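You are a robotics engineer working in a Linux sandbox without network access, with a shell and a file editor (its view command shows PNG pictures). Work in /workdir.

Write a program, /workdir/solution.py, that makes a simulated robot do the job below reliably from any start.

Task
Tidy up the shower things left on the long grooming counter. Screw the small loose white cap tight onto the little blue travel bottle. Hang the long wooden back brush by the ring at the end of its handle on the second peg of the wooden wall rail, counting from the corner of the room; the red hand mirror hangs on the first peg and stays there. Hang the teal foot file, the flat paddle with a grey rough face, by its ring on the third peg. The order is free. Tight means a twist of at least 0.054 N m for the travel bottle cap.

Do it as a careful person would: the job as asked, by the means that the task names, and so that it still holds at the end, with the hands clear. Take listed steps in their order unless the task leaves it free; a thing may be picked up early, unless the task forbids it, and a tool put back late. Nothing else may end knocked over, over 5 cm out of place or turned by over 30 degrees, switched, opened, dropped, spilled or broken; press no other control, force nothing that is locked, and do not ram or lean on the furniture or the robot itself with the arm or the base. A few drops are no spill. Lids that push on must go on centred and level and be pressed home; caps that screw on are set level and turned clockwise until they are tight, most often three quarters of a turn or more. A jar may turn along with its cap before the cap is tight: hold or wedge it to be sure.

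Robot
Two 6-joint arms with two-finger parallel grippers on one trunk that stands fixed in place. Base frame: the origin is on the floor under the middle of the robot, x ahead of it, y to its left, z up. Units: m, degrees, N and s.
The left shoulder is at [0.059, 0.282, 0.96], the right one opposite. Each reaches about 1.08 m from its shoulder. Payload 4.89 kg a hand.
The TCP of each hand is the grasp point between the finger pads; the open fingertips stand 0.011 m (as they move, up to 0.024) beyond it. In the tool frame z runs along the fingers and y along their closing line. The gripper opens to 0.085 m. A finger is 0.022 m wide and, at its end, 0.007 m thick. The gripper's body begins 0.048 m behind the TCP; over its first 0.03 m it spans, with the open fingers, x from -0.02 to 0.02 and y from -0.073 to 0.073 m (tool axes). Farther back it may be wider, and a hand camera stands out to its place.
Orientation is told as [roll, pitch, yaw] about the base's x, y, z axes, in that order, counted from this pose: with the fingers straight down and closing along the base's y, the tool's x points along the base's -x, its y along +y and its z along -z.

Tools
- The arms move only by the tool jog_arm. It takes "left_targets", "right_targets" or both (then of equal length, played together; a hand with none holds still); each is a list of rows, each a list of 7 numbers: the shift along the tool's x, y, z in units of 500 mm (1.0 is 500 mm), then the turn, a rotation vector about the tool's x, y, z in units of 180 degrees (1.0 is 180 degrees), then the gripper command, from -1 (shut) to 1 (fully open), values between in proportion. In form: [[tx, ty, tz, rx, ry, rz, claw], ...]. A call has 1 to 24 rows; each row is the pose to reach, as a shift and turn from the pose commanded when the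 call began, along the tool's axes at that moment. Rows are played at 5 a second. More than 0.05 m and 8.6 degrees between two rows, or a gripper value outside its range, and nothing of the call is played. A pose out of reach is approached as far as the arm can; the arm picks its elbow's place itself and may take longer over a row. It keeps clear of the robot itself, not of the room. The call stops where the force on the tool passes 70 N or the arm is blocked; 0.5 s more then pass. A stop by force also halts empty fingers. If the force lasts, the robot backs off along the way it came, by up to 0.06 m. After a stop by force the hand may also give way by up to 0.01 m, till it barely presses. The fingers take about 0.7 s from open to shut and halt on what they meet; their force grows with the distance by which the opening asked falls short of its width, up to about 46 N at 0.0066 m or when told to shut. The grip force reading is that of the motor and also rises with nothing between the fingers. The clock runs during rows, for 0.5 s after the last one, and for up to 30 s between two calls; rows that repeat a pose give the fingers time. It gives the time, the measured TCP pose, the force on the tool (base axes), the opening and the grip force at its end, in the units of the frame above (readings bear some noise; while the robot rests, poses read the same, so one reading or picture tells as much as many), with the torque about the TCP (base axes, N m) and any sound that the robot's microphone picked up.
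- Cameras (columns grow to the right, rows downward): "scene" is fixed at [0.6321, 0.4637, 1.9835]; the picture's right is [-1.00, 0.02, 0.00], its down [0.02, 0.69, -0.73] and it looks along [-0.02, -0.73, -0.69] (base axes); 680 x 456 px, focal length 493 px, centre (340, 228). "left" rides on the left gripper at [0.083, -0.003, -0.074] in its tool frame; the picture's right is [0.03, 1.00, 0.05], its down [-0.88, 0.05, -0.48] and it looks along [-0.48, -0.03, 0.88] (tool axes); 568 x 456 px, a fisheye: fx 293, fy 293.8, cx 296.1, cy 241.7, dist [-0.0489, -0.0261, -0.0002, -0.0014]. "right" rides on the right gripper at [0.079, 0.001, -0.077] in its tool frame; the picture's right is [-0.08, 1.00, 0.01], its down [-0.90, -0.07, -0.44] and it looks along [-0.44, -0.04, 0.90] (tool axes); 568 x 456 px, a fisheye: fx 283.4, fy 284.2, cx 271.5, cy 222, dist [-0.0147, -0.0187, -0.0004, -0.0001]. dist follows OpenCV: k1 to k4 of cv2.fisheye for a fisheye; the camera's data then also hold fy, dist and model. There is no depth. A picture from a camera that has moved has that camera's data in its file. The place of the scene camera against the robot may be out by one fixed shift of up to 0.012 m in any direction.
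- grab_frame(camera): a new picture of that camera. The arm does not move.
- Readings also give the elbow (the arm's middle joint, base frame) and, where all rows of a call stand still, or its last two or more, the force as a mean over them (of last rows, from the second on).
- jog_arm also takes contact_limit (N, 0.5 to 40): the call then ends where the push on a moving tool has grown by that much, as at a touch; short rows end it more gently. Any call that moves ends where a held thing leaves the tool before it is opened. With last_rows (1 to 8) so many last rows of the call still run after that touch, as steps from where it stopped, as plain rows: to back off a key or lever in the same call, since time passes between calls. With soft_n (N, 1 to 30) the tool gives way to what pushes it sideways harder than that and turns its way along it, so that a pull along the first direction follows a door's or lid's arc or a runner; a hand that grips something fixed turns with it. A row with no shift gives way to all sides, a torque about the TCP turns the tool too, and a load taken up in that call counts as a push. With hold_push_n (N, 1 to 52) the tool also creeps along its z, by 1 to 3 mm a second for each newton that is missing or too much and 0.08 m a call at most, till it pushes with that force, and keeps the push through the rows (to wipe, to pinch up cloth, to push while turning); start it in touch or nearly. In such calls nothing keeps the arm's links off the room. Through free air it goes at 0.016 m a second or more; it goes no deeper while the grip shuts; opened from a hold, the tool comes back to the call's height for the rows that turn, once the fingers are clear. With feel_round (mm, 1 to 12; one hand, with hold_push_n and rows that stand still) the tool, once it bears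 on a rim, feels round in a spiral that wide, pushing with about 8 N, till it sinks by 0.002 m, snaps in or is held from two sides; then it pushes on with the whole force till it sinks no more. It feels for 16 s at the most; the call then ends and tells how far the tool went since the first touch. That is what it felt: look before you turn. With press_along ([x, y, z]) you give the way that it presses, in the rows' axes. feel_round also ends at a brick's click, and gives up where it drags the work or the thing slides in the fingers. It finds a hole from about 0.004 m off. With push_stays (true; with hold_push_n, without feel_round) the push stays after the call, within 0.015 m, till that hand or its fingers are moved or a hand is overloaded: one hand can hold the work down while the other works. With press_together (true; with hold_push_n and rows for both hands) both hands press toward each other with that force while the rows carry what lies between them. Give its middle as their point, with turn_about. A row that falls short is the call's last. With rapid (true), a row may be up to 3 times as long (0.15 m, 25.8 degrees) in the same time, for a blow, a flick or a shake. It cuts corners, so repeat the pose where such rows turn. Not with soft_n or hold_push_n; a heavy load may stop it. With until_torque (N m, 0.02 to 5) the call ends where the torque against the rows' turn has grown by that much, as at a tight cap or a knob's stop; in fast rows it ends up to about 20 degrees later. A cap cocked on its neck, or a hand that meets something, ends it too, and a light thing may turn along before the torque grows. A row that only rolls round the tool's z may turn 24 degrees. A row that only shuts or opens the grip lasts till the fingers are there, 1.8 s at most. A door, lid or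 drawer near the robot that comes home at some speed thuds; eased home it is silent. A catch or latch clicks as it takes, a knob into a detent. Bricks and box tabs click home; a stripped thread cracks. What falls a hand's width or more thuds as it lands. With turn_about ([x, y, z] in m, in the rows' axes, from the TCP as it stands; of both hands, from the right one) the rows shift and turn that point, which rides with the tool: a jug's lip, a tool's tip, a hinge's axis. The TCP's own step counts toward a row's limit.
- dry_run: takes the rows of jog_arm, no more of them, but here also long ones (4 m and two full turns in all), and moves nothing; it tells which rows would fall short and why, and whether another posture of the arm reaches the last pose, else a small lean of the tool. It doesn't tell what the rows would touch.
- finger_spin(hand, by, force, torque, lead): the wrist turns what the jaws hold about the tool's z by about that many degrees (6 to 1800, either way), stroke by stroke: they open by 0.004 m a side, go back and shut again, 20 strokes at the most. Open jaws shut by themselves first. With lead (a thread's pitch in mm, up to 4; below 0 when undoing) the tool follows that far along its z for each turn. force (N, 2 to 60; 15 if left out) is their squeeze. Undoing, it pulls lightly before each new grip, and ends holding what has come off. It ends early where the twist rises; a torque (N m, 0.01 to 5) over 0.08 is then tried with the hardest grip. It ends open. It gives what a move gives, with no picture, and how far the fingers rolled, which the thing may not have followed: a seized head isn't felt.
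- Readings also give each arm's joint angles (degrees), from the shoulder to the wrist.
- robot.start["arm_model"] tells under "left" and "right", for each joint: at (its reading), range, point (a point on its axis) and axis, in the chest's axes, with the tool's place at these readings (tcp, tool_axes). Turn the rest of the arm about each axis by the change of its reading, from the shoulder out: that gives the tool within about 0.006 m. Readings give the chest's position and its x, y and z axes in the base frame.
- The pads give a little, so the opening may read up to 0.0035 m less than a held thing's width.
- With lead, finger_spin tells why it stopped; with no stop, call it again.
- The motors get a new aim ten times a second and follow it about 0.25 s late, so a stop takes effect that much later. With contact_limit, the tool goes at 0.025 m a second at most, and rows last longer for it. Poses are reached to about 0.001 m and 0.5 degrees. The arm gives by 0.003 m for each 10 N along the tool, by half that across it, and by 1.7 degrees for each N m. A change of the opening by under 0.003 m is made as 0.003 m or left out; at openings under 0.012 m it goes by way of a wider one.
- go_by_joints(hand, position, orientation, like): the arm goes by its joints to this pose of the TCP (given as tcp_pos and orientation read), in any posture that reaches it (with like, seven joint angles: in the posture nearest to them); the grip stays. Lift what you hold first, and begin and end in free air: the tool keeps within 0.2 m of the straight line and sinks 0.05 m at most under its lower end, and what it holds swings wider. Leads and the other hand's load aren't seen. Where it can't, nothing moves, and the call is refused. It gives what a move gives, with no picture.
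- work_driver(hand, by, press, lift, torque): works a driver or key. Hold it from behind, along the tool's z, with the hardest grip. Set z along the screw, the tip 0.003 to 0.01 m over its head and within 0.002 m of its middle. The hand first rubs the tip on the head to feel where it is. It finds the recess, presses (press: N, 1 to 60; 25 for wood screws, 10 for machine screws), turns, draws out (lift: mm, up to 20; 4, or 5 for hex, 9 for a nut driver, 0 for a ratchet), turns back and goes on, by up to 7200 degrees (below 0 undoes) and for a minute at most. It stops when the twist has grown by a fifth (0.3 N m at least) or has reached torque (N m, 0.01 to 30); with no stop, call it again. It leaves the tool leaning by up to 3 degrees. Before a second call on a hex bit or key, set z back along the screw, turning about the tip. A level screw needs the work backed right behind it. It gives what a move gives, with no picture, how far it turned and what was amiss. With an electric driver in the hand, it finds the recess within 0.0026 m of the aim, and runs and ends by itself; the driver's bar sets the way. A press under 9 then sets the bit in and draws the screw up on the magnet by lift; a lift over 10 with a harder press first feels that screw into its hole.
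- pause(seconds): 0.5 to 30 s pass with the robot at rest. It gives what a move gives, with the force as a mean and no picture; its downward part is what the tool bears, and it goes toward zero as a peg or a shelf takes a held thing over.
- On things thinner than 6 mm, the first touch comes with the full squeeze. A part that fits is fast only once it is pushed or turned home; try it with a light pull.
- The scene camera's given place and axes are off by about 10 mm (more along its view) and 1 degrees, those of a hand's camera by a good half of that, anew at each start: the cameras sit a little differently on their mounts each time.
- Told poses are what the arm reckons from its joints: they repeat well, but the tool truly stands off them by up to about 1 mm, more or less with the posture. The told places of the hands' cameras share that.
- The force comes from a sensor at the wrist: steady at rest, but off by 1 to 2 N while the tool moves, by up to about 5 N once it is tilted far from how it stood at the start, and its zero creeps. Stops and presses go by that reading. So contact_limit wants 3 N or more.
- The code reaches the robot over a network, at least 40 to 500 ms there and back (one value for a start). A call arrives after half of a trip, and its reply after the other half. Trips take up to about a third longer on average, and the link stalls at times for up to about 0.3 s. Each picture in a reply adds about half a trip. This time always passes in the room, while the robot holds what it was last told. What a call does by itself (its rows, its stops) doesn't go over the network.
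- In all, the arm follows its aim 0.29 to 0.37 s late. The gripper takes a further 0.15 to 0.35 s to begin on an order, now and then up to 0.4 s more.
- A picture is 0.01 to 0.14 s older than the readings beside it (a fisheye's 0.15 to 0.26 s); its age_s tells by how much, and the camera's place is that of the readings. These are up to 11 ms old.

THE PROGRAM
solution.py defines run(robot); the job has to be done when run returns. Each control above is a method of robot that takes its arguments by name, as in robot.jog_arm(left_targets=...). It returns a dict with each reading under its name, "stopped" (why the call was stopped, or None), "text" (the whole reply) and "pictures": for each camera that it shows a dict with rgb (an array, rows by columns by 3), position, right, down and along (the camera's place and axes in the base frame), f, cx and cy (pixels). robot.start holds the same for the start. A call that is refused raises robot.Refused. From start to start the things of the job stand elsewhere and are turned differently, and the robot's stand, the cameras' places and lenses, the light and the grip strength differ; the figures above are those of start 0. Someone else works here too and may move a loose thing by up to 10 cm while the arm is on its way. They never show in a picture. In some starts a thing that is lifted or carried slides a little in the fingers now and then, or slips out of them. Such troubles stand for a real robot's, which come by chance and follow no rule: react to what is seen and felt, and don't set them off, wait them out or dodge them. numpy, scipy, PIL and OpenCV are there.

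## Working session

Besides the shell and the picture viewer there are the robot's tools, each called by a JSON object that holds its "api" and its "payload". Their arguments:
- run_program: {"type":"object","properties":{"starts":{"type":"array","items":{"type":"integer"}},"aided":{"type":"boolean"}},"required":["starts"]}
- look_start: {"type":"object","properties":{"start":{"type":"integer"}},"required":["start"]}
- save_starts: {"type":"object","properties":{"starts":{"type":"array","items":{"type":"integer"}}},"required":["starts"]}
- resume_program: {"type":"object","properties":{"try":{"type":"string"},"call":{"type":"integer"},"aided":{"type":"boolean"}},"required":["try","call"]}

Start 0 reads:
t: 0.0
left_tcp_pos: [0.513, 0.282, 1.2296]
left_orientation: [0.0, 0.0, 0.0]
left_contact_force: [0.0, 0.0, 0.0]
left_moment: [0.0, 0.0, 0.0]
left_width: 0.0851
left_finger_force: 0.2
left_joint angles: [0.5, -3.8, 0.0, 80.9, 77.1, 90.0, 0.5]
left_elbow: [0.0319, 0.4132, 1.3839]
right_tcp_pos: [0.2946, -0.3724, 1.4109]
right_orientation: [0.0, 0.1, -0.1]
right_contact_force: [0.0, 0.0, 0.0]
right_moment: [0.0, 0.0, 0.0]
right_width: 0.0851
right_finger_force: 0.1
right_joint angles: [-22.5, -21.6, 0.0, 62.1, 40.5, 90.0, -22.5]
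right_elbow: [-0.0818, -0.3539, 1.3551]
chest position: [-0.0, 0.0001, 0.96]
chest axes: [[1.0, 0.0, 0.0], [0.0, 1.0, 0.0], [0.0, 0.0, 1.0]]
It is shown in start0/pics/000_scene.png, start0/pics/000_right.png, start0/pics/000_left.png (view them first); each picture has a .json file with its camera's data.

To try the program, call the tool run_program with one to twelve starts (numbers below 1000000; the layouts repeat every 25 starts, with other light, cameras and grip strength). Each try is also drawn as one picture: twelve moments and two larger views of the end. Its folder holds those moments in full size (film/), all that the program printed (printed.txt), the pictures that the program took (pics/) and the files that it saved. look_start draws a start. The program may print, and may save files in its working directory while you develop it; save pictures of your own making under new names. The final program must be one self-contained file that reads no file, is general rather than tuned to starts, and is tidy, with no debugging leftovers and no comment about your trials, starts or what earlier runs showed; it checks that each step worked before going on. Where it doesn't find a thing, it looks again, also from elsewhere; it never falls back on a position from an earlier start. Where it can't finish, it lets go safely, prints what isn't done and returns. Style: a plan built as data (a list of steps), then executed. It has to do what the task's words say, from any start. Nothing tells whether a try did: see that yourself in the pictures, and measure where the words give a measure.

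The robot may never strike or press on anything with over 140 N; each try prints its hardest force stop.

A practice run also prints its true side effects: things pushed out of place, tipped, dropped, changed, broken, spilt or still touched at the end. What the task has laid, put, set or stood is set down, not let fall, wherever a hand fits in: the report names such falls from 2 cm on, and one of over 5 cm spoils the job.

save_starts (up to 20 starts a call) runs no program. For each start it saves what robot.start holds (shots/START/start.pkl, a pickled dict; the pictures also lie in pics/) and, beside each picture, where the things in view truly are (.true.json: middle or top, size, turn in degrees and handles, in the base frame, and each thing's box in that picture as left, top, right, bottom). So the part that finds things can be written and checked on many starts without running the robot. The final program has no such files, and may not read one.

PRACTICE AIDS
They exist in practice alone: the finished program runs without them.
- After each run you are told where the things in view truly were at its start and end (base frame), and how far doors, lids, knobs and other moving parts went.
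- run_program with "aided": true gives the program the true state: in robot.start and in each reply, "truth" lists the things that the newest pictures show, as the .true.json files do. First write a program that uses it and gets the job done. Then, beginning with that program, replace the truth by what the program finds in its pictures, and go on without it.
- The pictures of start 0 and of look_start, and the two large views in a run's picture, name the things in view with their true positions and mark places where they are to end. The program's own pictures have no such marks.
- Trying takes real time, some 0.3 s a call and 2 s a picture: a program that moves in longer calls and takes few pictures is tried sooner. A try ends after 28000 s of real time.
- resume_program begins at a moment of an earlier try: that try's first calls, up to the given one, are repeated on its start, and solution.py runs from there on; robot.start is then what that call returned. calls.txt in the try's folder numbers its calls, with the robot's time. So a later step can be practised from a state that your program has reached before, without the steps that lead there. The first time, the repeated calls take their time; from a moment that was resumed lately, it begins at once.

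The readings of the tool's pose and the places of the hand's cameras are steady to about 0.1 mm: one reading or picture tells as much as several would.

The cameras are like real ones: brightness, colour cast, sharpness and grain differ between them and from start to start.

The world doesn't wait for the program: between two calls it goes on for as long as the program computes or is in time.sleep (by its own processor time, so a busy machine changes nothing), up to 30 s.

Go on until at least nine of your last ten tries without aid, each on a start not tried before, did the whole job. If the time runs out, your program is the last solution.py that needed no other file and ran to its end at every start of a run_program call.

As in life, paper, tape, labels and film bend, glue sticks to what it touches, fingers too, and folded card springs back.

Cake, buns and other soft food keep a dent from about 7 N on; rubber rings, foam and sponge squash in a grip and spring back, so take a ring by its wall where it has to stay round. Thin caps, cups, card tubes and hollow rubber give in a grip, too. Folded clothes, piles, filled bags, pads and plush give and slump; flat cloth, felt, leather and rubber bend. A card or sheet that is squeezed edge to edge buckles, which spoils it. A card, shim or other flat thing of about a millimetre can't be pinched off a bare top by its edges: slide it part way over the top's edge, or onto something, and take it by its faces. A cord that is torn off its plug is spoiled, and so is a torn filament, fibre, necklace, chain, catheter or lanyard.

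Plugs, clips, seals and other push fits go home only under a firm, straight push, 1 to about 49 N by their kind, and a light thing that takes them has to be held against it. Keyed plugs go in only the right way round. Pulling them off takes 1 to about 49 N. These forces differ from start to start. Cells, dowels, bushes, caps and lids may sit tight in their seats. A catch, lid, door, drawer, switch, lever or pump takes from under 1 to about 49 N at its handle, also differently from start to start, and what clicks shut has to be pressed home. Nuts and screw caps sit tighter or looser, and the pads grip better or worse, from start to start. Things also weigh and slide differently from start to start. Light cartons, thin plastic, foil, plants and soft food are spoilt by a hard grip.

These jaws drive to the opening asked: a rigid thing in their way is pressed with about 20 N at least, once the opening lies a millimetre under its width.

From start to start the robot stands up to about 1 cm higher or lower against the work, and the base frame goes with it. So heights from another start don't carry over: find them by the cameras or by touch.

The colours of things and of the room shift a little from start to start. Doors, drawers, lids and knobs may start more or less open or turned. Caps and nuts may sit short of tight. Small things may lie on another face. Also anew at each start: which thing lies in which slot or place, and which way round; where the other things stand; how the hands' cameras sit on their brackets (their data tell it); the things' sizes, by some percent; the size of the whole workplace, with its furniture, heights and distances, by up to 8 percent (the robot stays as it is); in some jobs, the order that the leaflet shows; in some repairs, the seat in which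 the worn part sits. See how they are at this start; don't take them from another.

```bash
cd /workdir; ls -laR . | head -50; cat start0/pics/*.json; nproc; free -g; python3 -c "import cv2, scipy, numpy; print(cv2.__version__, scipy.__version__, numpy.__version__)"; pip list 2>/dev/null
```

```text
.:
total 16
drwxr-xr-x  4 agent agent 4096 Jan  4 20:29 .
drwxr-xr-x 22 root  root  4096 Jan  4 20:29 ..
drwxr-xr-x  2 agent agent 4096 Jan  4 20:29 pics
drwxr-xr-x  3 agent agent 4096 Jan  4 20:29 start0

./pics:
total 8
drwxr-xr-x 2 agent agent 4096 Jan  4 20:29 .
drwxr-xr-x 4 agent agent 4096 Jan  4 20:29 ..

./start0:
total 12
drwxr-xr-x 3 agent agent 4096 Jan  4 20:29 .
drwxr-xr-x 4 agent agent 4096 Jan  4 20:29 ..
drwxr-xr-x 2 agent agent 4096 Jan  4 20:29 pics

./start0/pics:
total 1348
drwxr-xr-x 2 agent agent   4096 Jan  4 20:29 .
drwxr-xr-x 3 agent agent   4096 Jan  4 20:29 ..
-rw-r--r-- 1 agent agent    279 Jan  1  1970 000_left.json
-rw-r--r-- 1 agent agent 388241 Jan  1  1970 000_left.png
-rw-r--r-- 1 agent agent    280 Jan  1  1970 000_right.json
-rw-r--r-- 1 agent agent 410818 Jan  1  1970 000_right.png
-rw-r--r-- 1 agent agent    197 Jan  1  1970 000_scene.json
-rw-r--r-- 1 agent agent 556146 Jan  1  1970 000_scene.png
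{"position": [0.4291, 0.2796, 1.3041], "right": [-0.0308, 0.9982, -0.0511], "down": [0.8764, 0.0516, 0.4787], "along": [0.4805, -0.0301, -0.8765], "f": 293.0, "cx": 296.1, "cy": 241.7, "fy": 293.8, "dist": [-0.0489, -0.0261, -0.0002, -0.0014], "model": "fisheye", "age_s": 0.169}{"position": [0.2145, -0.3718, 1.4886], "right": [0.0791, 0.9969, -0.0046], "down": [0.8967, -0.0692, 0.4372], "along": [0.4355, -0.0387, -0.8994], "f": 283.4, "cx": 271.5, "cy": 222.0, "fy": 284.2, "dist": [-0.0147, -0.0187, -0.0004, -0.0001], "model": "fisheye", "age_s": 0.194}{"position": [0.6321, 0.4637, 1.9835], "right": [-0.9997, 0.0242, 0.0], "down": [0.0166, 0.6864, -0.727], "along": [-0.0176, -0.7268, -0.6866], "f": 492.6, "cx": 340.0, "cy": 228.0, "age_s": 0.066}2
               total        used        free      shared  buff/cache   available
Mem:               3           0           3           0           0           3
Swap:              0           0           0
4.12.0 1.16.1 2.3.5
```

View /workdir/start0/pics/000_scene.png

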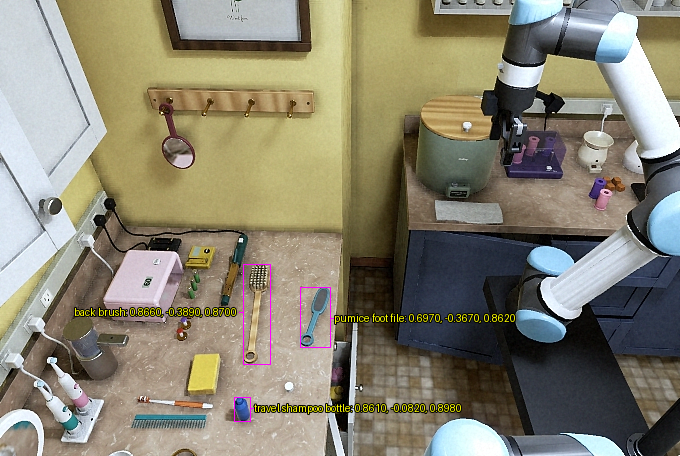

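View /workdir/start0/pics/000_right.png

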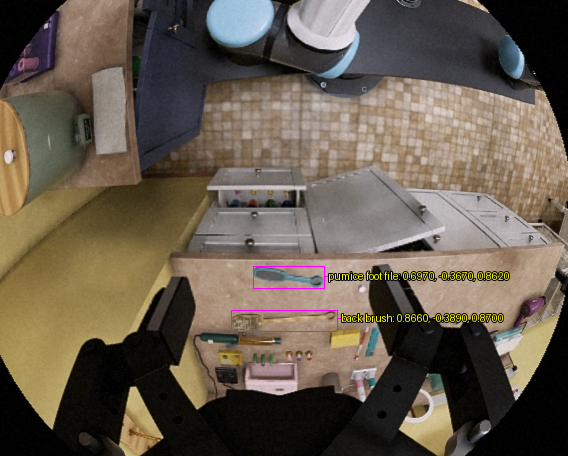

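View /workdir/start0/pics/000_left.png

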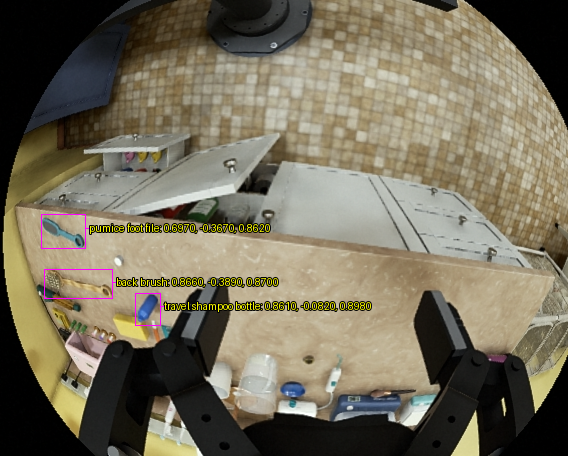

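{"api": "save_starts", "payload": {"starts": [0,1,2,3,4,5,6,7,8,9,10,11,12,13]}}

```text
shots/0: start.pkl, pics/000_scene.true.json, pics/000_right.true.json, pics/000_left.true.json
shots/1: start.pkl, pics/000_scene.true.json, pics/000_right.true.json, pics/000_left.true.json
shots/2: start.pkl, pics/000_scene.true.json, pics/000_right.true.json, pics/000_left.true.json
shots/3: start.pkl, pics/000_scene.true.json, pics/000_right.true.json, pics/000_left.true.json
shots/4: start.pkl, pics/000_scene.true.json, pics/000_right.true.json, pics/000_left.true.json
shots/5: start.pkl, pics/000_scene.true.json, pics/000_right.true.json, pics/000_left.true.json
shots/6: start.pkl, pics/000_scene.true.json, pics/000_right.true.json, pics/000_left.true.json
shots/7: start.pkl, pics/000_scene.true.json, pics/000_right.true.json, pics/000_left.true.json
shots/8: start.pkl, pics/000_scene.true.json, pics/000_right.true.json, pics/000_left.true.json
shots/9: start.pkl, pics/000_scene.true.json, pics/000_right.true.json, pics/000_left.true.json
shots/10: start.pkl, pics/000_scene.true.json, pics/000_right.true.json, pics/000_left.true.json
shots/11: start.pkl, pics/000_scene.true.json, pics/000_right.true.json, pics/000_left.true.json
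shots/12: start.pkl, pics/000_scene.true.json, pics/000_right.true.json, pics/000_left.true.json
shots/13: start.pkl, pics/000_scene.true.json, pics/000_right.true.json, pics/000_left.true.json
```

```bash
cd /workdir; ls -R shots/0; cat shots/0/pics/*.true.json; python3 -c "
import pickle
d=pickle.load(open('shots/0/start.pkl','rb'))
for k,v in d.items():
    if k!='pictures': print(k, v)
for k,v in d['pictures'].items():
    print(k,{a:(b if a!='rgb' else b.shape) for a,b in v.items()})
"
```

```text
shots/0:
pics
start.pkl

shots/0/pics:
000_left.json
000_left.png
000_left.true.json
000_right.json
000_right.png
000_right.true.json
000_scene.json
000_scene.png
000_scene.true.json
{"time_s": 0.0, "things": [{"name": "travel shampoo bottle", "centre": [0.861, -0.082, 0.898], "size": [0.03, 0.03, 0.081], "yaw": 27.0, "tilt": 0, "foot_top_z": [0.858, 0.939], "box": [135, 293, 160, 325]}, {"name": "back brush", "centre": [0.866, -0.389, 0.87], "size": [0.336, 0.062, 0.025], "yaw": -89.0, "tilt": 0, "foot_top_z": [0.858, 0.883], "handles": [[0.865, -0.36, 0.862]], "box": [44, 269, 112, 298]}, {"name": "second peg", "top": [0.962, -0.682, 1.342], "size": [0.008, 0.06], "yaw": 176.0}, {"name": "pumice foot file", "centre": [0.697, -0.367, 0.862], "size": [0.202, 0.042, 0.009], "yaw": -105.0, "tilt": 0, "foot_top_z": [0.858, 0.867], "handles": [[0.703, -0.343, 0.862]], "box": [41, 214, 85, 248]}, {"name": "third peg", "top": [0.853, -0.674, 1.342], "size": [0.008, 0.06], "yaw": 176.0}]}{"time_s": 0.0, "things": [{"name": "travel shampoo bottle", "centre": [0.861, -0.082, 0.898], "size": [0.03, 0.03, 0.081], "yaw": 27.0, "tilt": 0, "foot_top_z": [0.858, 0.939]}, {"name": "back brush", "centre": [0.866, -0.389, 0.87], "size": [0.336, 0.062, 0.025], "yaw": -89.0, "tilt": 0, "foot_top_z":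 [0.858, 0.883], "handles": [[0.865, -0.36, 0.862]], "box": [231, 310, 337, 331]}, {"name": "second peg", "top": [0.962, -0.682, 1.342], "size": [0.008, 0.06], "yaw": 176.0}, {"name": "pumice foot file", "centre": [0.697, -0.367, 0.862], "size": [0.202, 0.042, 0.009], "yaw": -105.0, "tilt": 0, "foot_top_z": [0.858, 0.867], "handles": [[0.703, -0.343, 0.862]], "box": [253, 266, 324, 288]}, {"name": "third peg", "top": [0.853, -0.674, 1.342], "size": [0.008, 0.06], "yaw": 176.0}]}{"time_s": 0.0, "things": [{"name": "travel shampoo bottle", "centre": [0.861, -0.082, 0.898], "size": [0.03, 0.03, 0.081], "yaw": 27.0, "tilt": 0, "foot_top_z": [0.858, 0.939], "box": [234, 397, 250, 421]}, {"name": "back brush", "centre": [0.866, -0.389, 0.87], "size": [0.336, 0.062, 0.025], "yaw": -89.0, "tilt": 0, "foot_top_z": [0.858, 0.883], "handles": [[0.865, -0.36, 0.862]], "box": [243, 264, 270, 364]}, {"name": "second peg", "top": [0.962, -0.682, 1.342], "size": [0.008, 0.06], "yaw": 176.0}, {"name": "pumice foot file", "centre": [0.697, -0.367, 0.862], "size": [0.202, 0.042, 0.009], "yaw": -105.0, "tilt": 0, "foot_top_z": [0.858, 0.867], "handles": [[0.703, -0.343, 0.862]], "box": [300, 287, 330, 347]}, {"name": "third peg", "top": [0.853, -0.674, 1.342], "size": [0.008, 0.06], "yaw": 176.0}]}stopped None
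text t: 0.0
left_tcp_pos: [0.513, 0.282, 1.2296]
left_orientation: [0.0, 0.0, 0.0]
left_contact_force: [0.0, 0.0, 0.0]
left_moment: [0.0, 0.0, 0.0]
left_width: 0.0851
left_finger_force: 0.2
left_joint angles: [0.5, -3.8, 0.0, 80.9, 77.1, 90.0, 0.5]
left_elbow: [0.0319, 0.4132, 1.3839]
right_tcp_pos: [0.2946, -0.3724, 1.4109]
right_orientation: [0.0, 0.1, -0.1]
right_contact_force: [0.0, 0.0, 0.0]
right_moment: [0.0, 0.0, 0.0]
right_width: 0.0851
right_finger_force: 0.1
right_joint angles: [-22.5, -21.6, 0.0, 62.1, 40.5, 90.0, -22.5]
right_elbow: [-0.0818, -0.3539, 1.3551]
chest position: [-0.0, 0.0001, 0.96]
chest axes: [[1.0, 0.0, 0.0], [0.0, 1.0, 0.0], [0.0, 0.0, 1.0]]
t 0.0
left_tcp_pos [0.513, 0.282, 1.2296]
left_orientation [0.0, 0.0, 0.0]
left_contact_force [0.0, 0.0, 0.0]
left_moment [0.0, 0.0, 0.0]
left_width 0.0851
left_finger_force 0.2
left_joint angles [0.5, -3.8, 0.0, 80.9, 77.1, 90.0, 0.5]
left_elbow [0.0319, 0.4132, 1.3839]
right_tcp_pos [0.2946, -0.3724, 1.4109]
right_orientation [0.0, 0.1, -0.1]
right_contact_force [0.0, 0.0, 0.0]
right_moment [0.0, 0.0, 0.0]
right_width 0.0851
right_finger_force 0.1
right_joint angles [-22.5, -21.6, 0.0, 62.1, 40.5, 90.0, -22.5]
right_elbow [-0.0818, -0.3539, 1.3551]
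chest position [-0.0, 0.0001, 0.96]
chest axes [[1.0, 0.0, 0.0], [0.0, 1.0, 0.0], [0.0, 0.0, 1.0]]
arm_model {'left': {'at': [0.46, -3.8, 0.0, 80.9, 77.11, 89.98, 0.48], 'range': [[-170.0, 170.0], [-95.0, 112.0], [0.0, 0.0], [2.0, 164.0], [-66.0, 273.0], [-170.0, 170.0], [-175.0, 175.0]], 'point': [[0.06, 0.42, 0.0], [0.0589, 0.282, 0.0], [0.0589, 0.282, 0.0], [0.0318, 0.4132, 0.4241], [0.4138, 0.4101, 0.5116], [0.4128, 0.2831, 0.5116], [0.5128, 0.2823, 0.4116]], 'axis': [[0.0, 0.0, -1.0], [0.0081, 1.0, 0.0], [0.0, 0.0, 0.0], [0.0081, 1.0, 0.0], [-0.0081, -1.0, 0.0], [1.0, -0.0081, 0.0002], [-0.0002, 0.0004, 1.0]], 'slides': [False, False, False, False, False, False, False], 'tcp': [0.5129, 0.2822, 0.2695], 'tool_axes': [[-1.0, -0.0003, -0.0002], [-0.0003, 1.0, -0.0004], [0.0002, -0.0004, -1.0]]}, 'right': {'at': [-22.53, -21.56, 0.0, 62.11, 40.49, 90.02, -22.46], 'range': [[-170.0, 170.0], [-95.0, 112.0], [0.0, 0.0], [2.0, 164.0], [-66.0, 273.0], [-170.0, 170.0], [-175.0, 175.0]], 'point': [[0.06, -0.42, 0.0], [0.1129, -0.2925, 0.0], [0.1129, -0.2925, 0.0], [-0.0816, -0.3537, 0.3953], [0.1538, -0.4513, 0.6931], [0.2024, -0.334, 0.6931], [0.2947, -0.3723, 0.593]], 'axis': [[0.0, 0.0, 1.0], [0.3832, 0.9237, 0.0], [0.0, 0.0, 0.0], [0.3832, 0.9237, 0.0], [-0.3832, -0.9237, 0.0], [-0.9237, 0.3832, 0.0011], [-0.0012, 0.0001, -1.0]], 'slides': [False, False, False, False, False, False, False], 'tcp': [0.2945, -0.3723, 0.451], 'tool_axes': [[-1.0, 0.0012, 0.0012], [0.0012, 1.0, 0.0001], [-0.0012, 0.0001, -1.0]]}}
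scene {'position': array([0.6321, 0.4637, 1.9835]), 'right': array([-0.9997,  0.0242,  0.    ]), 'down': array([ 0.0166,  0.6864, -0.727 ]), 'along': array([-0.0176, -0.7268, -0.6866]), 'f': 492.6, 'cx': 340.0, 'cy': 228.0, 'age_s': 0.066, 'rgb': (456, 680, 3)}
right {'position': array([ 0.2145, -0.3718,  1.4886]), 'right': array([ 0.0791,  0.9969, -0.0046]), 'down': array([ 0.8967, -0.0692,  0.4372]), 'along': array([ 0.4355, -0.0387, -0.8994]), 'f': 283.4, 'cx': 271.5, 'cy': 222.0, 'fy': 284.2, 'dist': array([-0.0147, -0.0187, -0.0004, -0.0001]), 'model': 'fisheye', 'age_s': 0.194, 'rgb': (456, 568, 3)}
left {'position': array([0.4291, 0.2796, 1.3041]), 'right': array([-0.0308,  0.9982, -0.0511]), 'down': array([0.8764, 0.0516, 0.4787]), 'along': array([ 0.4805, -0.0301, -0.8765]), 'f': 293.0, 'cx': 296.1, 'cy': 241.7, 'fy': 293.8, 'dist': array([-0.0489, -0.0261, -0.0002, -0.0014]), 'model': 'fisheye', 'age_s': 0.169, 'rgb': (456, 568, 3)}
```

```bash
cd /workdir; python3 -c "
import json,pickle
for s in range(14):
    d=pickle.load(open(f'shots/{s}/start.pkl','rb'))
    print(s, d['left_tcp_pos'], d['right_tcp_pos'], d['chest position'], d['pictures']['scene']['position'], d['pictures']['scene']['along'], d['pictures']['scene']['f'])
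    for t in json.load(open(f'shots/{s}/pics/000_scene.true.json'))['things']:
        print('   ',{k:v for k,v in t.items() if k not in ('tilt',)})
"
python3 -c "
from PIL import Image
for k,(a,b) in enumerate([(0,6),(6,12)]):
    im=Image.new('RGB',(680*3,456*2))
    for i,s in enumerate(range(a,b)):
        im.paste(Image.open(f'/workdir/shots/{s}/pics/000_scene.png'),(680*(i%3),456*(i//3)))
    im.save(f'/workdir/pics/m{k}.png')
"
```

```text
0 [0.513, 0.282, 1.2296] [0.2946, -0.3724, 1.4109] [-0.0, 0.0001, 0.96] [0.6321 0.4637 1.9835] [-0.0176 -0.7268 -0.6866] 492.6
    {'name': 'travel shampoo bottle', 'centre': [0.861, -0.082, 0.898], 'size': [0.03, 0.03, 0.081], 'yaw': 27.0, 'foot_top_z': [0.858, 0.939], 'box': [234, 397, 250, 421]}
    {'name': 'back brush', 'centre': [0.866, -0.389, 0.87], 'size': [0.336, 0.062, 0.025], 'yaw': -89.0, 'foot_top_z': [0.858, 0.883], 'handles': [[0.865, -0.36, 0.862]], 'box': [243, 264, 270, 364]}
    {'name': 'second peg', 'top': [0.962, -0.682, 1.342], 'size': [0.008, 0.06], 'yaw': 176.0}
    {'name': 'pumice foot file', 'centre': [0.697, -0.367, 0.862], 'size': [0.202, 0.042, 0.009], 'yaw': -105.0, 'foot_top_z': [0.858, 0.867], 'handles': [[0.703, -0.343, 0.862]], 'box': [300, 287, 330, 347]}
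    {'name': 'third peg', 'top': [0.853, -0.674, 1.342], 'size': [0.008, 0.06], 'yaw': 176.0}
1 [0.3877, 0.0151, 1.4222] [0.3152, -0.3531, 1.4216] [0.0001, -0.0001, 0.9601] [0.5377 0.2955 1.9422] [ 0.1229 -0.6186 -0.776 ] 405.7
    {'name': 'travel shampoo bottle', 'centre': [0.618, -0.284, 0.908], 'size': [0.03, 0.03, 0.081], 'yaw': 146.0, 'foot_top_z': [0.868, 0.949], 'box': [346, 289, 357, 309]}
    {'name': 'back brush', 'centre': [0.807, -0.26, 0.88], 'size': [0.336, 0.062, 0.025], 'yaw': -90.0, 'foot_top_z': [0.868, 0.893], 'handles': [[0.807, -0.231, 0.872]], 'box': [265, 253, 308, 354]}
    {'name': 'second peg', 'top': [0.934, -0.544, 1.352], 'size': [0.008, 0.06], 'yaw': 179.0}
    {'name': 'pumice foot file', 'centre': [0.708, -0.304, 0.872], 'size': [0.202, 0.042, 0.009], 'yaw': -78.0, 'foot_top_z': [0.868, 0.877], 'handles': [[0.702, -0.28, 0.872]], 'box': [316, 265, 330, 324]}
    {'name': 'third peg', 'top': [0.824, -0.542, 1.352], 'size': [0.008, 0.06], 'yaw': 179.0}
2 [0.5129, 0.2819, 1.2297] [0.2714, -0.3891, 1.4215] [0.0, 0.0001, 0.9601] [0.9313 0.3119 1.891 ] [-0.5547 -0.5382 -0.6345] 405.6
    {'name': 'travel shampoo bottle', 'centre': [0.409, -0.428, 0.908], 'size': [0.03, 0.03, 0.081], 'yaw': 112.0, 'foot_top_z': [0.867, 0.948], 'box': [279, 286, 290, 308]}
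    {'name': 'back brush', 'centre': [0.399, -0.705, 0.88], 'size': [0.336, 0.062, 0.025], 'yaw': -143.0, 'foot_top_z': [0.867, 0.892], 'handles': [[0.422, -0.688, 0.872]], 'box': [218, 229, 256, 297]}
    {'name': 'second peg', 'top': [0.321, -0.991, 1.351], 'size': [0.008, 0.06], 'yaw': 140.0}
    {'name': 'pumice foot file', 'centre': [0.321, -0.645, 0.872], 'size': [0.202, 0.042, 0.009], 'yaw': -143.0, 'foot_top_z': [0.867, 0.876], 'handles': [[0.34, -0.63, 0.872]], 'box': [253, 240, 275, 279]}
    {'name': 'third peg', 'top': [0.236, -0.921, 1.351], 'size': [0.008, 0.06], 'yaw': 140.0}
3 [0.3878, 0.0158, 1.419] [0.3076, -0.2362, 1.4192] [-0.0001, -0.0, 0.96] [0.6366 0.3239 1.967 ] [-0.0059 -0.6092 -0.793 ] 453.6
    {'name': 'travel shampoo bottle', 'centre': [0.91, -0.099, 0.906], 'size': [0.03, 0.03, 0.081], 'yaw': 174.0, 'foot_top_z': [0.865, 0.946], 'box': [221, 347, 237, 368]}
    {'name': 'back brush', 'centre': [0.83, -0.227, 0.878], 'size': [0.336, 0.062, 0.025], 'yaw': -92.0, 'foot_top_z': [0.865, 0.89], 'handles': [[0.831, -0.198, 0.87]], 'box': [253, 261, 285, 378]}
    {'name': 'second peg', 'top': [0.978, -0.481, 1.349], 'size': [0.008, 0.06], 'yaw': -176.0}
    {'name': 'pumice foot file', 'centre': [0.719, -0.247, 0.87], 'size': [0.202, 0.042, 0.009], 'yaw': -96.0, 'foot_top_z': [0.865, 0.874], 'handles': [[0.722, -0.223, 0.87]], 'box': [298, 276, 321, 344]}
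    {'name': 'third peg', 'top': [0.868, -0.488, 1.349], 'size': [0.008, 0.06], 'yaw': -176.0}
4 [0.387, 0.0197, 1.4118] [0.2973, -0.3698, 1.4459] [0.0002, -0.0002, 0.9601] [0.8057 0.4143 1.7668] [-0.2462 -0.7555 -0.6072] 442.0
    {'name': 'travel shampoo bottle', 'centre': [0.842, -0.257, 0.898], 'size': [0.03, 0.03, 0.081], 'yaw': -164.0, 'foot_top_z': [0.857, 0.938], 'box': [230, 351, 247, 379]}
    {'name': 'back brush', 'centre': [0.758, -0.287, 0.87], 'size': [0.336, 0.062, 0.025], 'yaw': -82.0, 'foot_top_z': [0.857, 0.882], 'handles': [[0.754, -0.258, 0.862]], 'box': [243, 304, 303, 411]}
    {'name': 'second peg', 'top': [0.896, -0.566, 1.341], 'size': [0.008, 0.06], 'yaw': 180.0}
    {'name': 'pumice foot file', 'centre': [0.653, -0.32, 0.862], 'size': [0.202, 0.042, 0.009], 'yaw': -87.0, 'foot_top_z': [0.857, 0.866], 'handles': [[0.652, -0.295, 0.862]], 'box': [292, 304, 327, 364]}
    {'name': 'third peg', 'top': [0.786, -0.566, 1.341], 'size': [0.008, 0.06], 'yaw': 180.0}
5 [0.387, 0.0265, 1.4141] [0.2965, -0.2505, 1.4586] [-0.0001, 0.0, 0.9601] [0.8218 0.477  1.7801] [-0.1895 -0.7756 -0.6021] 455.5
    {'name': 'travel shampoo bottle', 'centre': [0.695, -0.186, 0.901], 'size': [0.03, 0.03, 0.081], 'yaw': 20.0, 'foot_top_z': [0.86, 0.941], 'box': [312, 341, 325, 369]}
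    {'name': 'back brush', 'centre': [0.88, -0.268, 0.873], 'size': [0.336, 0.062, 0.025], 'yaw': -98.0, 'foot_top_z': [0.86, 0.885], 'handles': [[0.884, -0.239, 0.865]], 'box': [227, 300, 253, 416]}
    {'name': 'second peg', 'top': [1.024, -0.531, 1.344], 'size': [0.008, 0.06], 'yaw': -178.0}
    {'name': 'pumice foot file', 'centre': [0.75, -0.281, 0.865], 'size': [0.202, 0.042, 0.009], 'yaw': -140.0, 'foot_top_z': [0.86, 0.869], 'handles': [[0.769, -0.266, 0.865]], 'box': [261, 312, 317, 367]}
    {'name': 'third peg', 'top': [0.914, -0.535, 1.344], 'size': [0.008, 0.06], 'yaw': -178.0}
6 [0.3878, -0.0008, 1.4048] [0.3154, -0.3541, 1.429] [0.0, -0.0001, 0.96] [0.96   0.0788 1.931 ] [-0.3915 -0.4352 -0.8108] 504.0
    {'name': 'travel shampoo bottle', 'centre': [0.602, -0.308, 0.892], 'size': [0.03, 0.03, 0.081], 'yaw': 85.0, 'foot_top_z': [0.851, 0.932], 'box': [331, 292, 345, 316]}
    {'name': 'back brush', 'centre': [0.764, -0.351, 0.864], 'size': [0.336, 0.062, 0.025], 'yaw': -98.0, 'foot_top_z': [0.851, 0.876], 'handles': [[0.768, -0.322, 0.856]], 'box': [229, 282, 315, 407]}
    {'name': 'second peg', 'top': [0.858, -0.627, 1.335], 'size': [0.008, 0.06], 'yaw': 174.0}
    {'name': 'pumice foot file', 'centre': [0.667, -0.369, 0.856], 'size': [0.202, 0.042, 0.009], 'yaw': -84.0, 'foot_top_z': [0.851, 0.86], 'handles': [[0.664, -0.345, 0.856]], 'box': [266, 280, 334, 339]}
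    {'name': 'third peg', 'top': [0.749, -0.616, 1.335], 'size': [0.008, 0.06], 'yaw': 174.0}
7 [0.388, -0.0029, 1.4063] [0.3266, -0.3443, 1.4065] [-0.0, 0.0001, 0.9598] [0.5976 0.4276 1.789 ] [-0.0259 -0.7712 -0.636 ] 403.5
    {'name': 'travel shampoo bottle', 'centre': [0.755, -0.017, 0.893], 'size': [0.03, 0.03, 0.081], 'yaw': -165.0, 'foot_top_z': [0.853, 0.934], 'box': [253, 404, 269, 429]}
    {'name': 'back brush', 'centre': [0.747, -0.328, 0.865], 'size': [0.336, 0.062, 0.025], 'yaw': -90.0, 'foot_top_z': [0.853, 0.878], 'handles': [[0.747, -0.299, 0.857]], 'box': [266, 268, 291, 366]}
    {'name': 'second peg', 'top': [0.879, -0.611, 1.337], 'size': [0.008, 0.06], 'yaw': 179.0}
    {'name': 'pumice foot file', 'centre': [0.608, -0.346, 0.857], 'size': [0.202, 0.042, 0.009], 'yaw': 88.0, 'foot_top_z': [0.853, 0.862], 'handles': [[0.608, -0.37, 0.857]], 'box': [318, 280, 333, 337]}
    {'name': 'third peg', 'top': [0.769, -0.609, 1.337], 'size': [0.008, 0.06], 'yaw': 179.0}
8 [0.3836, 0.0587, 1.4149] [0.334, -0.1979, 1.415] [-0.0001, -0.0, 0.9599] [0.6883 0.7432 1.663 ] [-0.0449 -0.8601 -0.5081] 408.7
    {'name': 'travel shampoo bottle', 'centre': [0.652, 0.213, 0.902], 'size': [0.03, 0.03, 0.081], 'yaw': 9.0, 'foot_top_z': [0.861, 0.942], 'box': [329, 407, 345, 440]}
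    {'name': 'back brush', 'centre': [0.847, -0.149, 0.874], 'size': [0.336, 0.062, 0.025], 'yaw': -94.0, 'foot_top_z': [0.861, 0.886], 'handles': [[0.849, -0.12, 0.866]], 'box': [242, 277, 277, 365]}
    {'name': 'second peg', 'top': [1.01, -0.4, 1.345], 'size': [0.008, 0.06], 'yaw': -173.0}
    {'name': 'pumice foot file', 'centre': [0.755, -0.162, 0.866], 'size': [0.202, 0.042, 0.009], 'yaw': -76.0, 'foot_top_z': [0.861, 0.87], 'handles': [[0.749, -0.139, 0.866]], 'box': [280, 290, 306, 338]}
    {'name': 'third peg', 'top': [0.901, -0.413, 1.345], 'size': [0.008, 0.06], 'yaw': -173.0}
9 [0.5122, 0.282, 1.2301] [0.3221, -0.348, 1.4157] [0.0002, -0.0, 0.96] [1.0761 0.6125 2.1626] [-0.3552 -0.6238 -0.6962] 626.4
    {'name': 'travel shampoo bottle', 'centre': [0.569, -0.34, 0.902], 'size': [0.03, 0.03, 0.081], 'yaw': 36.0, 'foot_top_z': [0.862, 0.943], 'box': [332, 275, 344, 301]}
    {'name': 'back brush', 'centre': [0.753, -0.274, 0.874], 'size': [0.336, 0.062, 0.025], 'yaw': -89.0, 'foot_top_z': [0.862, 0.887], 'handles': [[0.753, -0.245, 0.866]], 'box': [252, 292, 321, 394]}
    {'name': 'second peg', 'top': [0.87, -0.564, 1.346], 'size': [0.008, 0.06], 'yaw': 179.0}
    {'name': 'pumice foot file', 'centre': [0.639, -0.348, 0.866], 'size': [0.202, 0.042, 0.009], 'yaw': -89.0, 'foot_top_z': [0.862, 0.871], 'handles': [[0.638, -0.324, 0.866]], 'box': [292, 277, 335, 332]}
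    {'name': 'third peg', 'top': [0.76, -0.562, 1.346], 'size': [0.008, 0.06], 'yaw': 179.0}
10 [0.5127, 0.2818, 1.2293] [0.2774, -0.3844, 1.418] [-0.0001, -0.0001, 0.9601] [0.91  0.538 1.793] [-0.3497 -0.7589 -0.5493] 485.2
    {'name': 'travel shampoo bottle', 'centre': [0.679, -0.208, 0.905], 'size': [0.03, 0.03, 0.081], 'yaw': 104.0, 'foot_top_z': [0.864, 0.945], 'box': [292, 337, 306, 366]}
    {'name': 'back brush', 'centre': [0.729, -0.401, 0.877], 'size': [0.336, 0.062, 0.025], 'yaw': -84.0, 'foot_top_z': [0.864, 0.889], 'handles': [[0.726, -0.372, 0.869]], 'box': [228, 274, 287, 359]}
    {'name': 'second peg', 'top': [0.825, -0.679, 1.348], 'size': [0.008, 0.06], 'yaw': 174.0}
    {'name': 'pumice foot file', 'centre': [0.606, -0.348, 0.869], 'size': [0.202, 0.042, 0.009], 'yaw': -111.0, 'foot_top_z': [0.864, 0.873], 'handles': [[0.615, -0.325, 0.869]], 'box': [299, 287, 314, 343]}
    {'name': 'third peg', 'top': [0.716, -0.667, 1.348], 'size': [0.008, 0.06], 'yaw': 174.0}
11 [0.5128, 0.2821, 1.2296] [0.2842, -0.3793, 1.4465] [0.0, -0.0, 0.9602] [1.0116 0.5176 1.7646] [-0.4491 -0.7192 -0.5301] 504.3
    {'name': 'travel shampoo bottle', 'centre': [0.852, -0.189, 0.907], 'size': [0.03, 0.03, 0.081], 'yaw': -3.0, 'foot_top_z': [0.866, 0.947], 'box': [211, 392, 229, 426]}
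    {'name': 'back brush', 'centre': [0.743, -0.314, 0.879], 'size': [0.336, 0.062, 0.025], 'yaw': -102.0, 'foot_top_z': [0.866, 0.891], 'handles': [[0.749, -0.286, 0.871]], 'box': [225, 310, 269, 418]}
    {'name': 'second peg', 'top': [0.841, -0.601, 1.35], 'size': [0.008, 0.06], 'yaw': 173.0}
    {'name': 'pumice foot file', 'centre': [0.564, -0.354, 0.871], 'size': [0.202, 0.042, 0.009], 'yaw': -104.0, 'foot_top_z': [0.866, 0.875], 'handles': [[0.569, -0.33, 0.871]], 'box': [290, 297, 322, 351]}
    {'name': 'third peg', 'top': [0.731, -0.588, 1.35], 'size': [0.008, 0.06], 'yaw': 173.0}
12 [0.3827, 0.0639, 1.406] [0.3163, -0.2249, 1.406] [0.0001, 0.0, 0.9599] [0.4581 0.5557 1.7612] [ 0.2839 -0.7659 -0.5769] 425.0
    {'name': 'travel shampoo bottle', 'centre': [0.719, 0.081, 0.893], 'size': [0.03, 0.03, 0.081], 'yaw': -80.0, 'foot_top_z': [0.852, 0.933], 'box': [299, 393, 314, 422]}
    {'name': 'back brush', 'centre': [0.888, -0.229, 0.865], 'size': [0.336, 0.062, 0.025], 'yaw': -94.0, 'foot_top_z': [0.852, 0.877], 'handles': [[0.89, -0.2, 0.857]], 'box': [263, 263, 329, 346]}
    {'name': 'second peg', 'top': [1.044, -0.494, 1.336], 'size': [0.008, 0.06], 'yaw': -175.0}
    {'name': 'pumice foot file', 'centre': [0.774, -0.291, 0.857], 'size': [0.202, 0.042, 0.009], 'yaw': -110.0, 'foot_top_z': [0.852, 0.861], 'handles': [[0.782, -0.267, 0.857]], 'box': [317, 278, 366, 319]}
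    {'name': 'third peg', 'top': [0.934, -0.504, 1.336], 'size': [0.008, 0.06], 'yaw': -175.0}
13 [0.3881, -0.0074, 1.41] [0.2898, -0.3751, 1.41] [-0.0001, -0.0002, 0.9601] [0.5159 0.4057 1.7984] [ 0.2288 -0.7736 -0.5909] 450.4
    {'name': 'travel shampoo bottle', 'centre': [0.85, -0.088, 0.897], 'size': [0.03, 0.03, 0.081], 'yaw': -46.0, 'foot_top_z': [0.856, 0.937], 'box': [241, 392, 258, 421]}
    {'name': 'back brush', 'centre': [0.879, -0.379, 0.869], 'size': [0.336, 0.062, 0.025], 'yaw': -95.0, 'foot_top_z': [0.856, 0.881], 'handles': [[0.882, -0.351, 0.861]], 'box': [253, 274, 320, 365]}
    {'name': 'second peg', 'top': [1.015, -0.644, 1.34], 'size': [0.008, 0.06], 'yaw': -177.0}
    {'name': 'pumice foot file', 'centre': [0.728, -0.414, 0.861], 'size': [0.202, 0.042, 0.009], 'yaw': -60.0, 'foot_top_z': [0.856, 0.865], 'handles': [[0.716, -0.393, 0.861]], 'box': [331, 293, 360, 351]}
    {'name': 'third peg', 'top': [0.905, -0.649, 1.34], 'size': [0.008, 0.06], 'yaw': -177.0}
```

View /workdir/pics/m0.png

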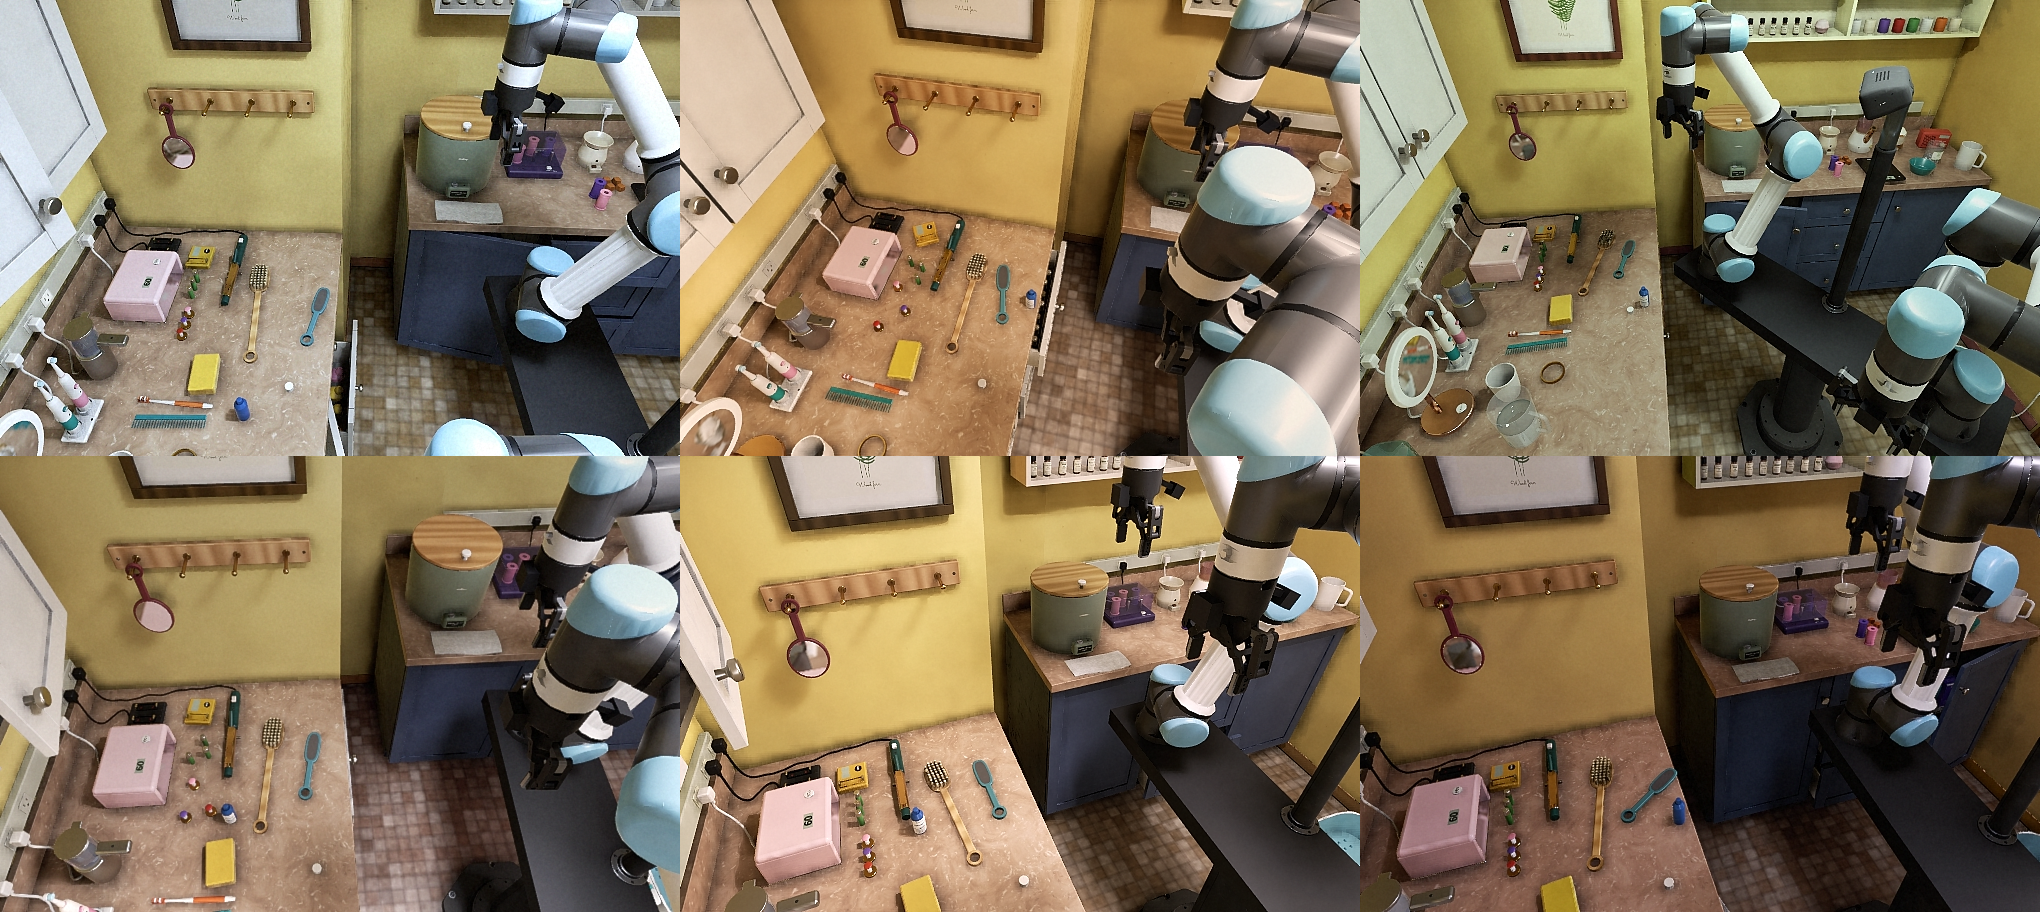

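View /workdir/pics/m1.png

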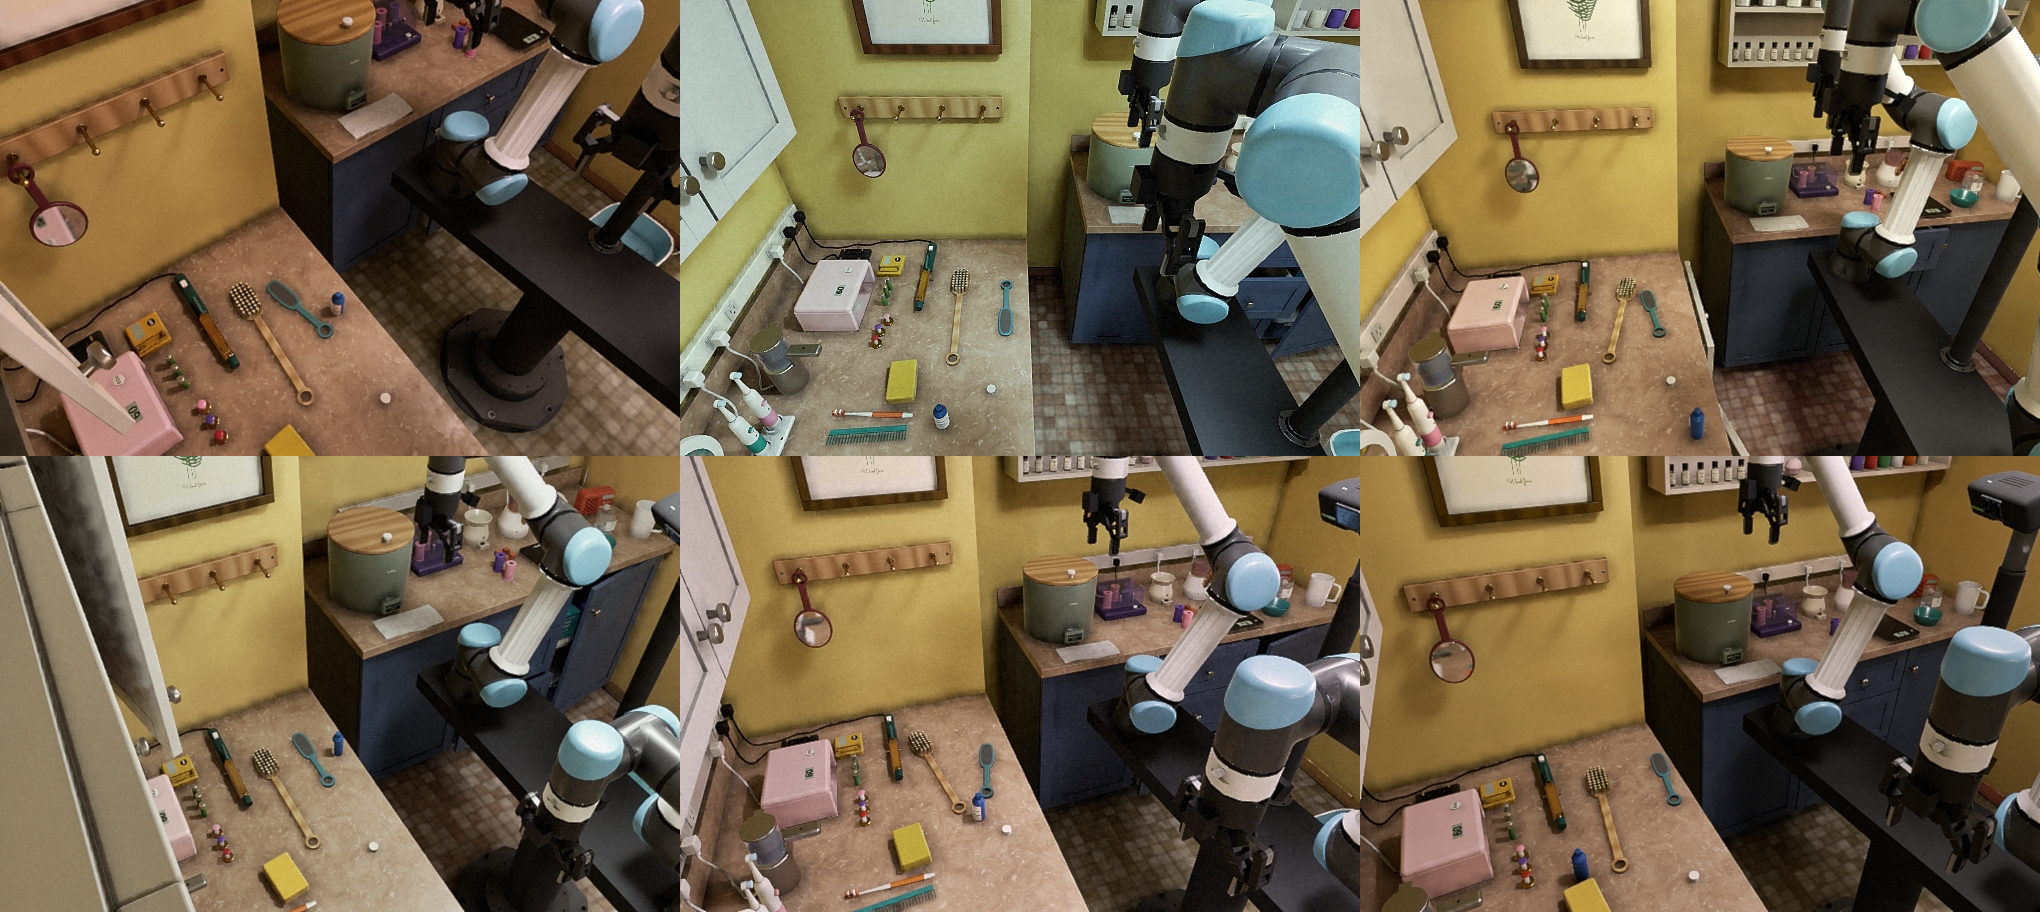

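```bash
cd /workdir; python3 -c "
from PIL import Image
a=Image.open('shots/6/pics/000_scene.png')
im=Image.new('RGB',(1800,1000))
im.paste(a.crop((0,40,250,260)).resize((1000,880),Image.LANCZOS),(0,0))
im.paste(a.crop((210,260,410,420)).resize((800,640),Image.LANCZOS),(1000,0))
b=Image.open('shots/4/pics/000_scene.png')
im.paste(b.crop((200,340,360,440)).resize((576,360),Image.LANCZOS),(1000,640))
im.save('pics/z.png')
im=Image.new('RGB',(568*3,456*2))
for i,s in enumerate([2,8,9]):
    im.paste(Image.open(f'/workdir/shots/{s}/pics/000_right.png'),(568*i,0))
    im.paste(Image.open(f'/workdir/shots/{s}/pics/000_left.png'),(568*i,456))
im.save('pics/z2.png')
"
```

```text
(no output)
```

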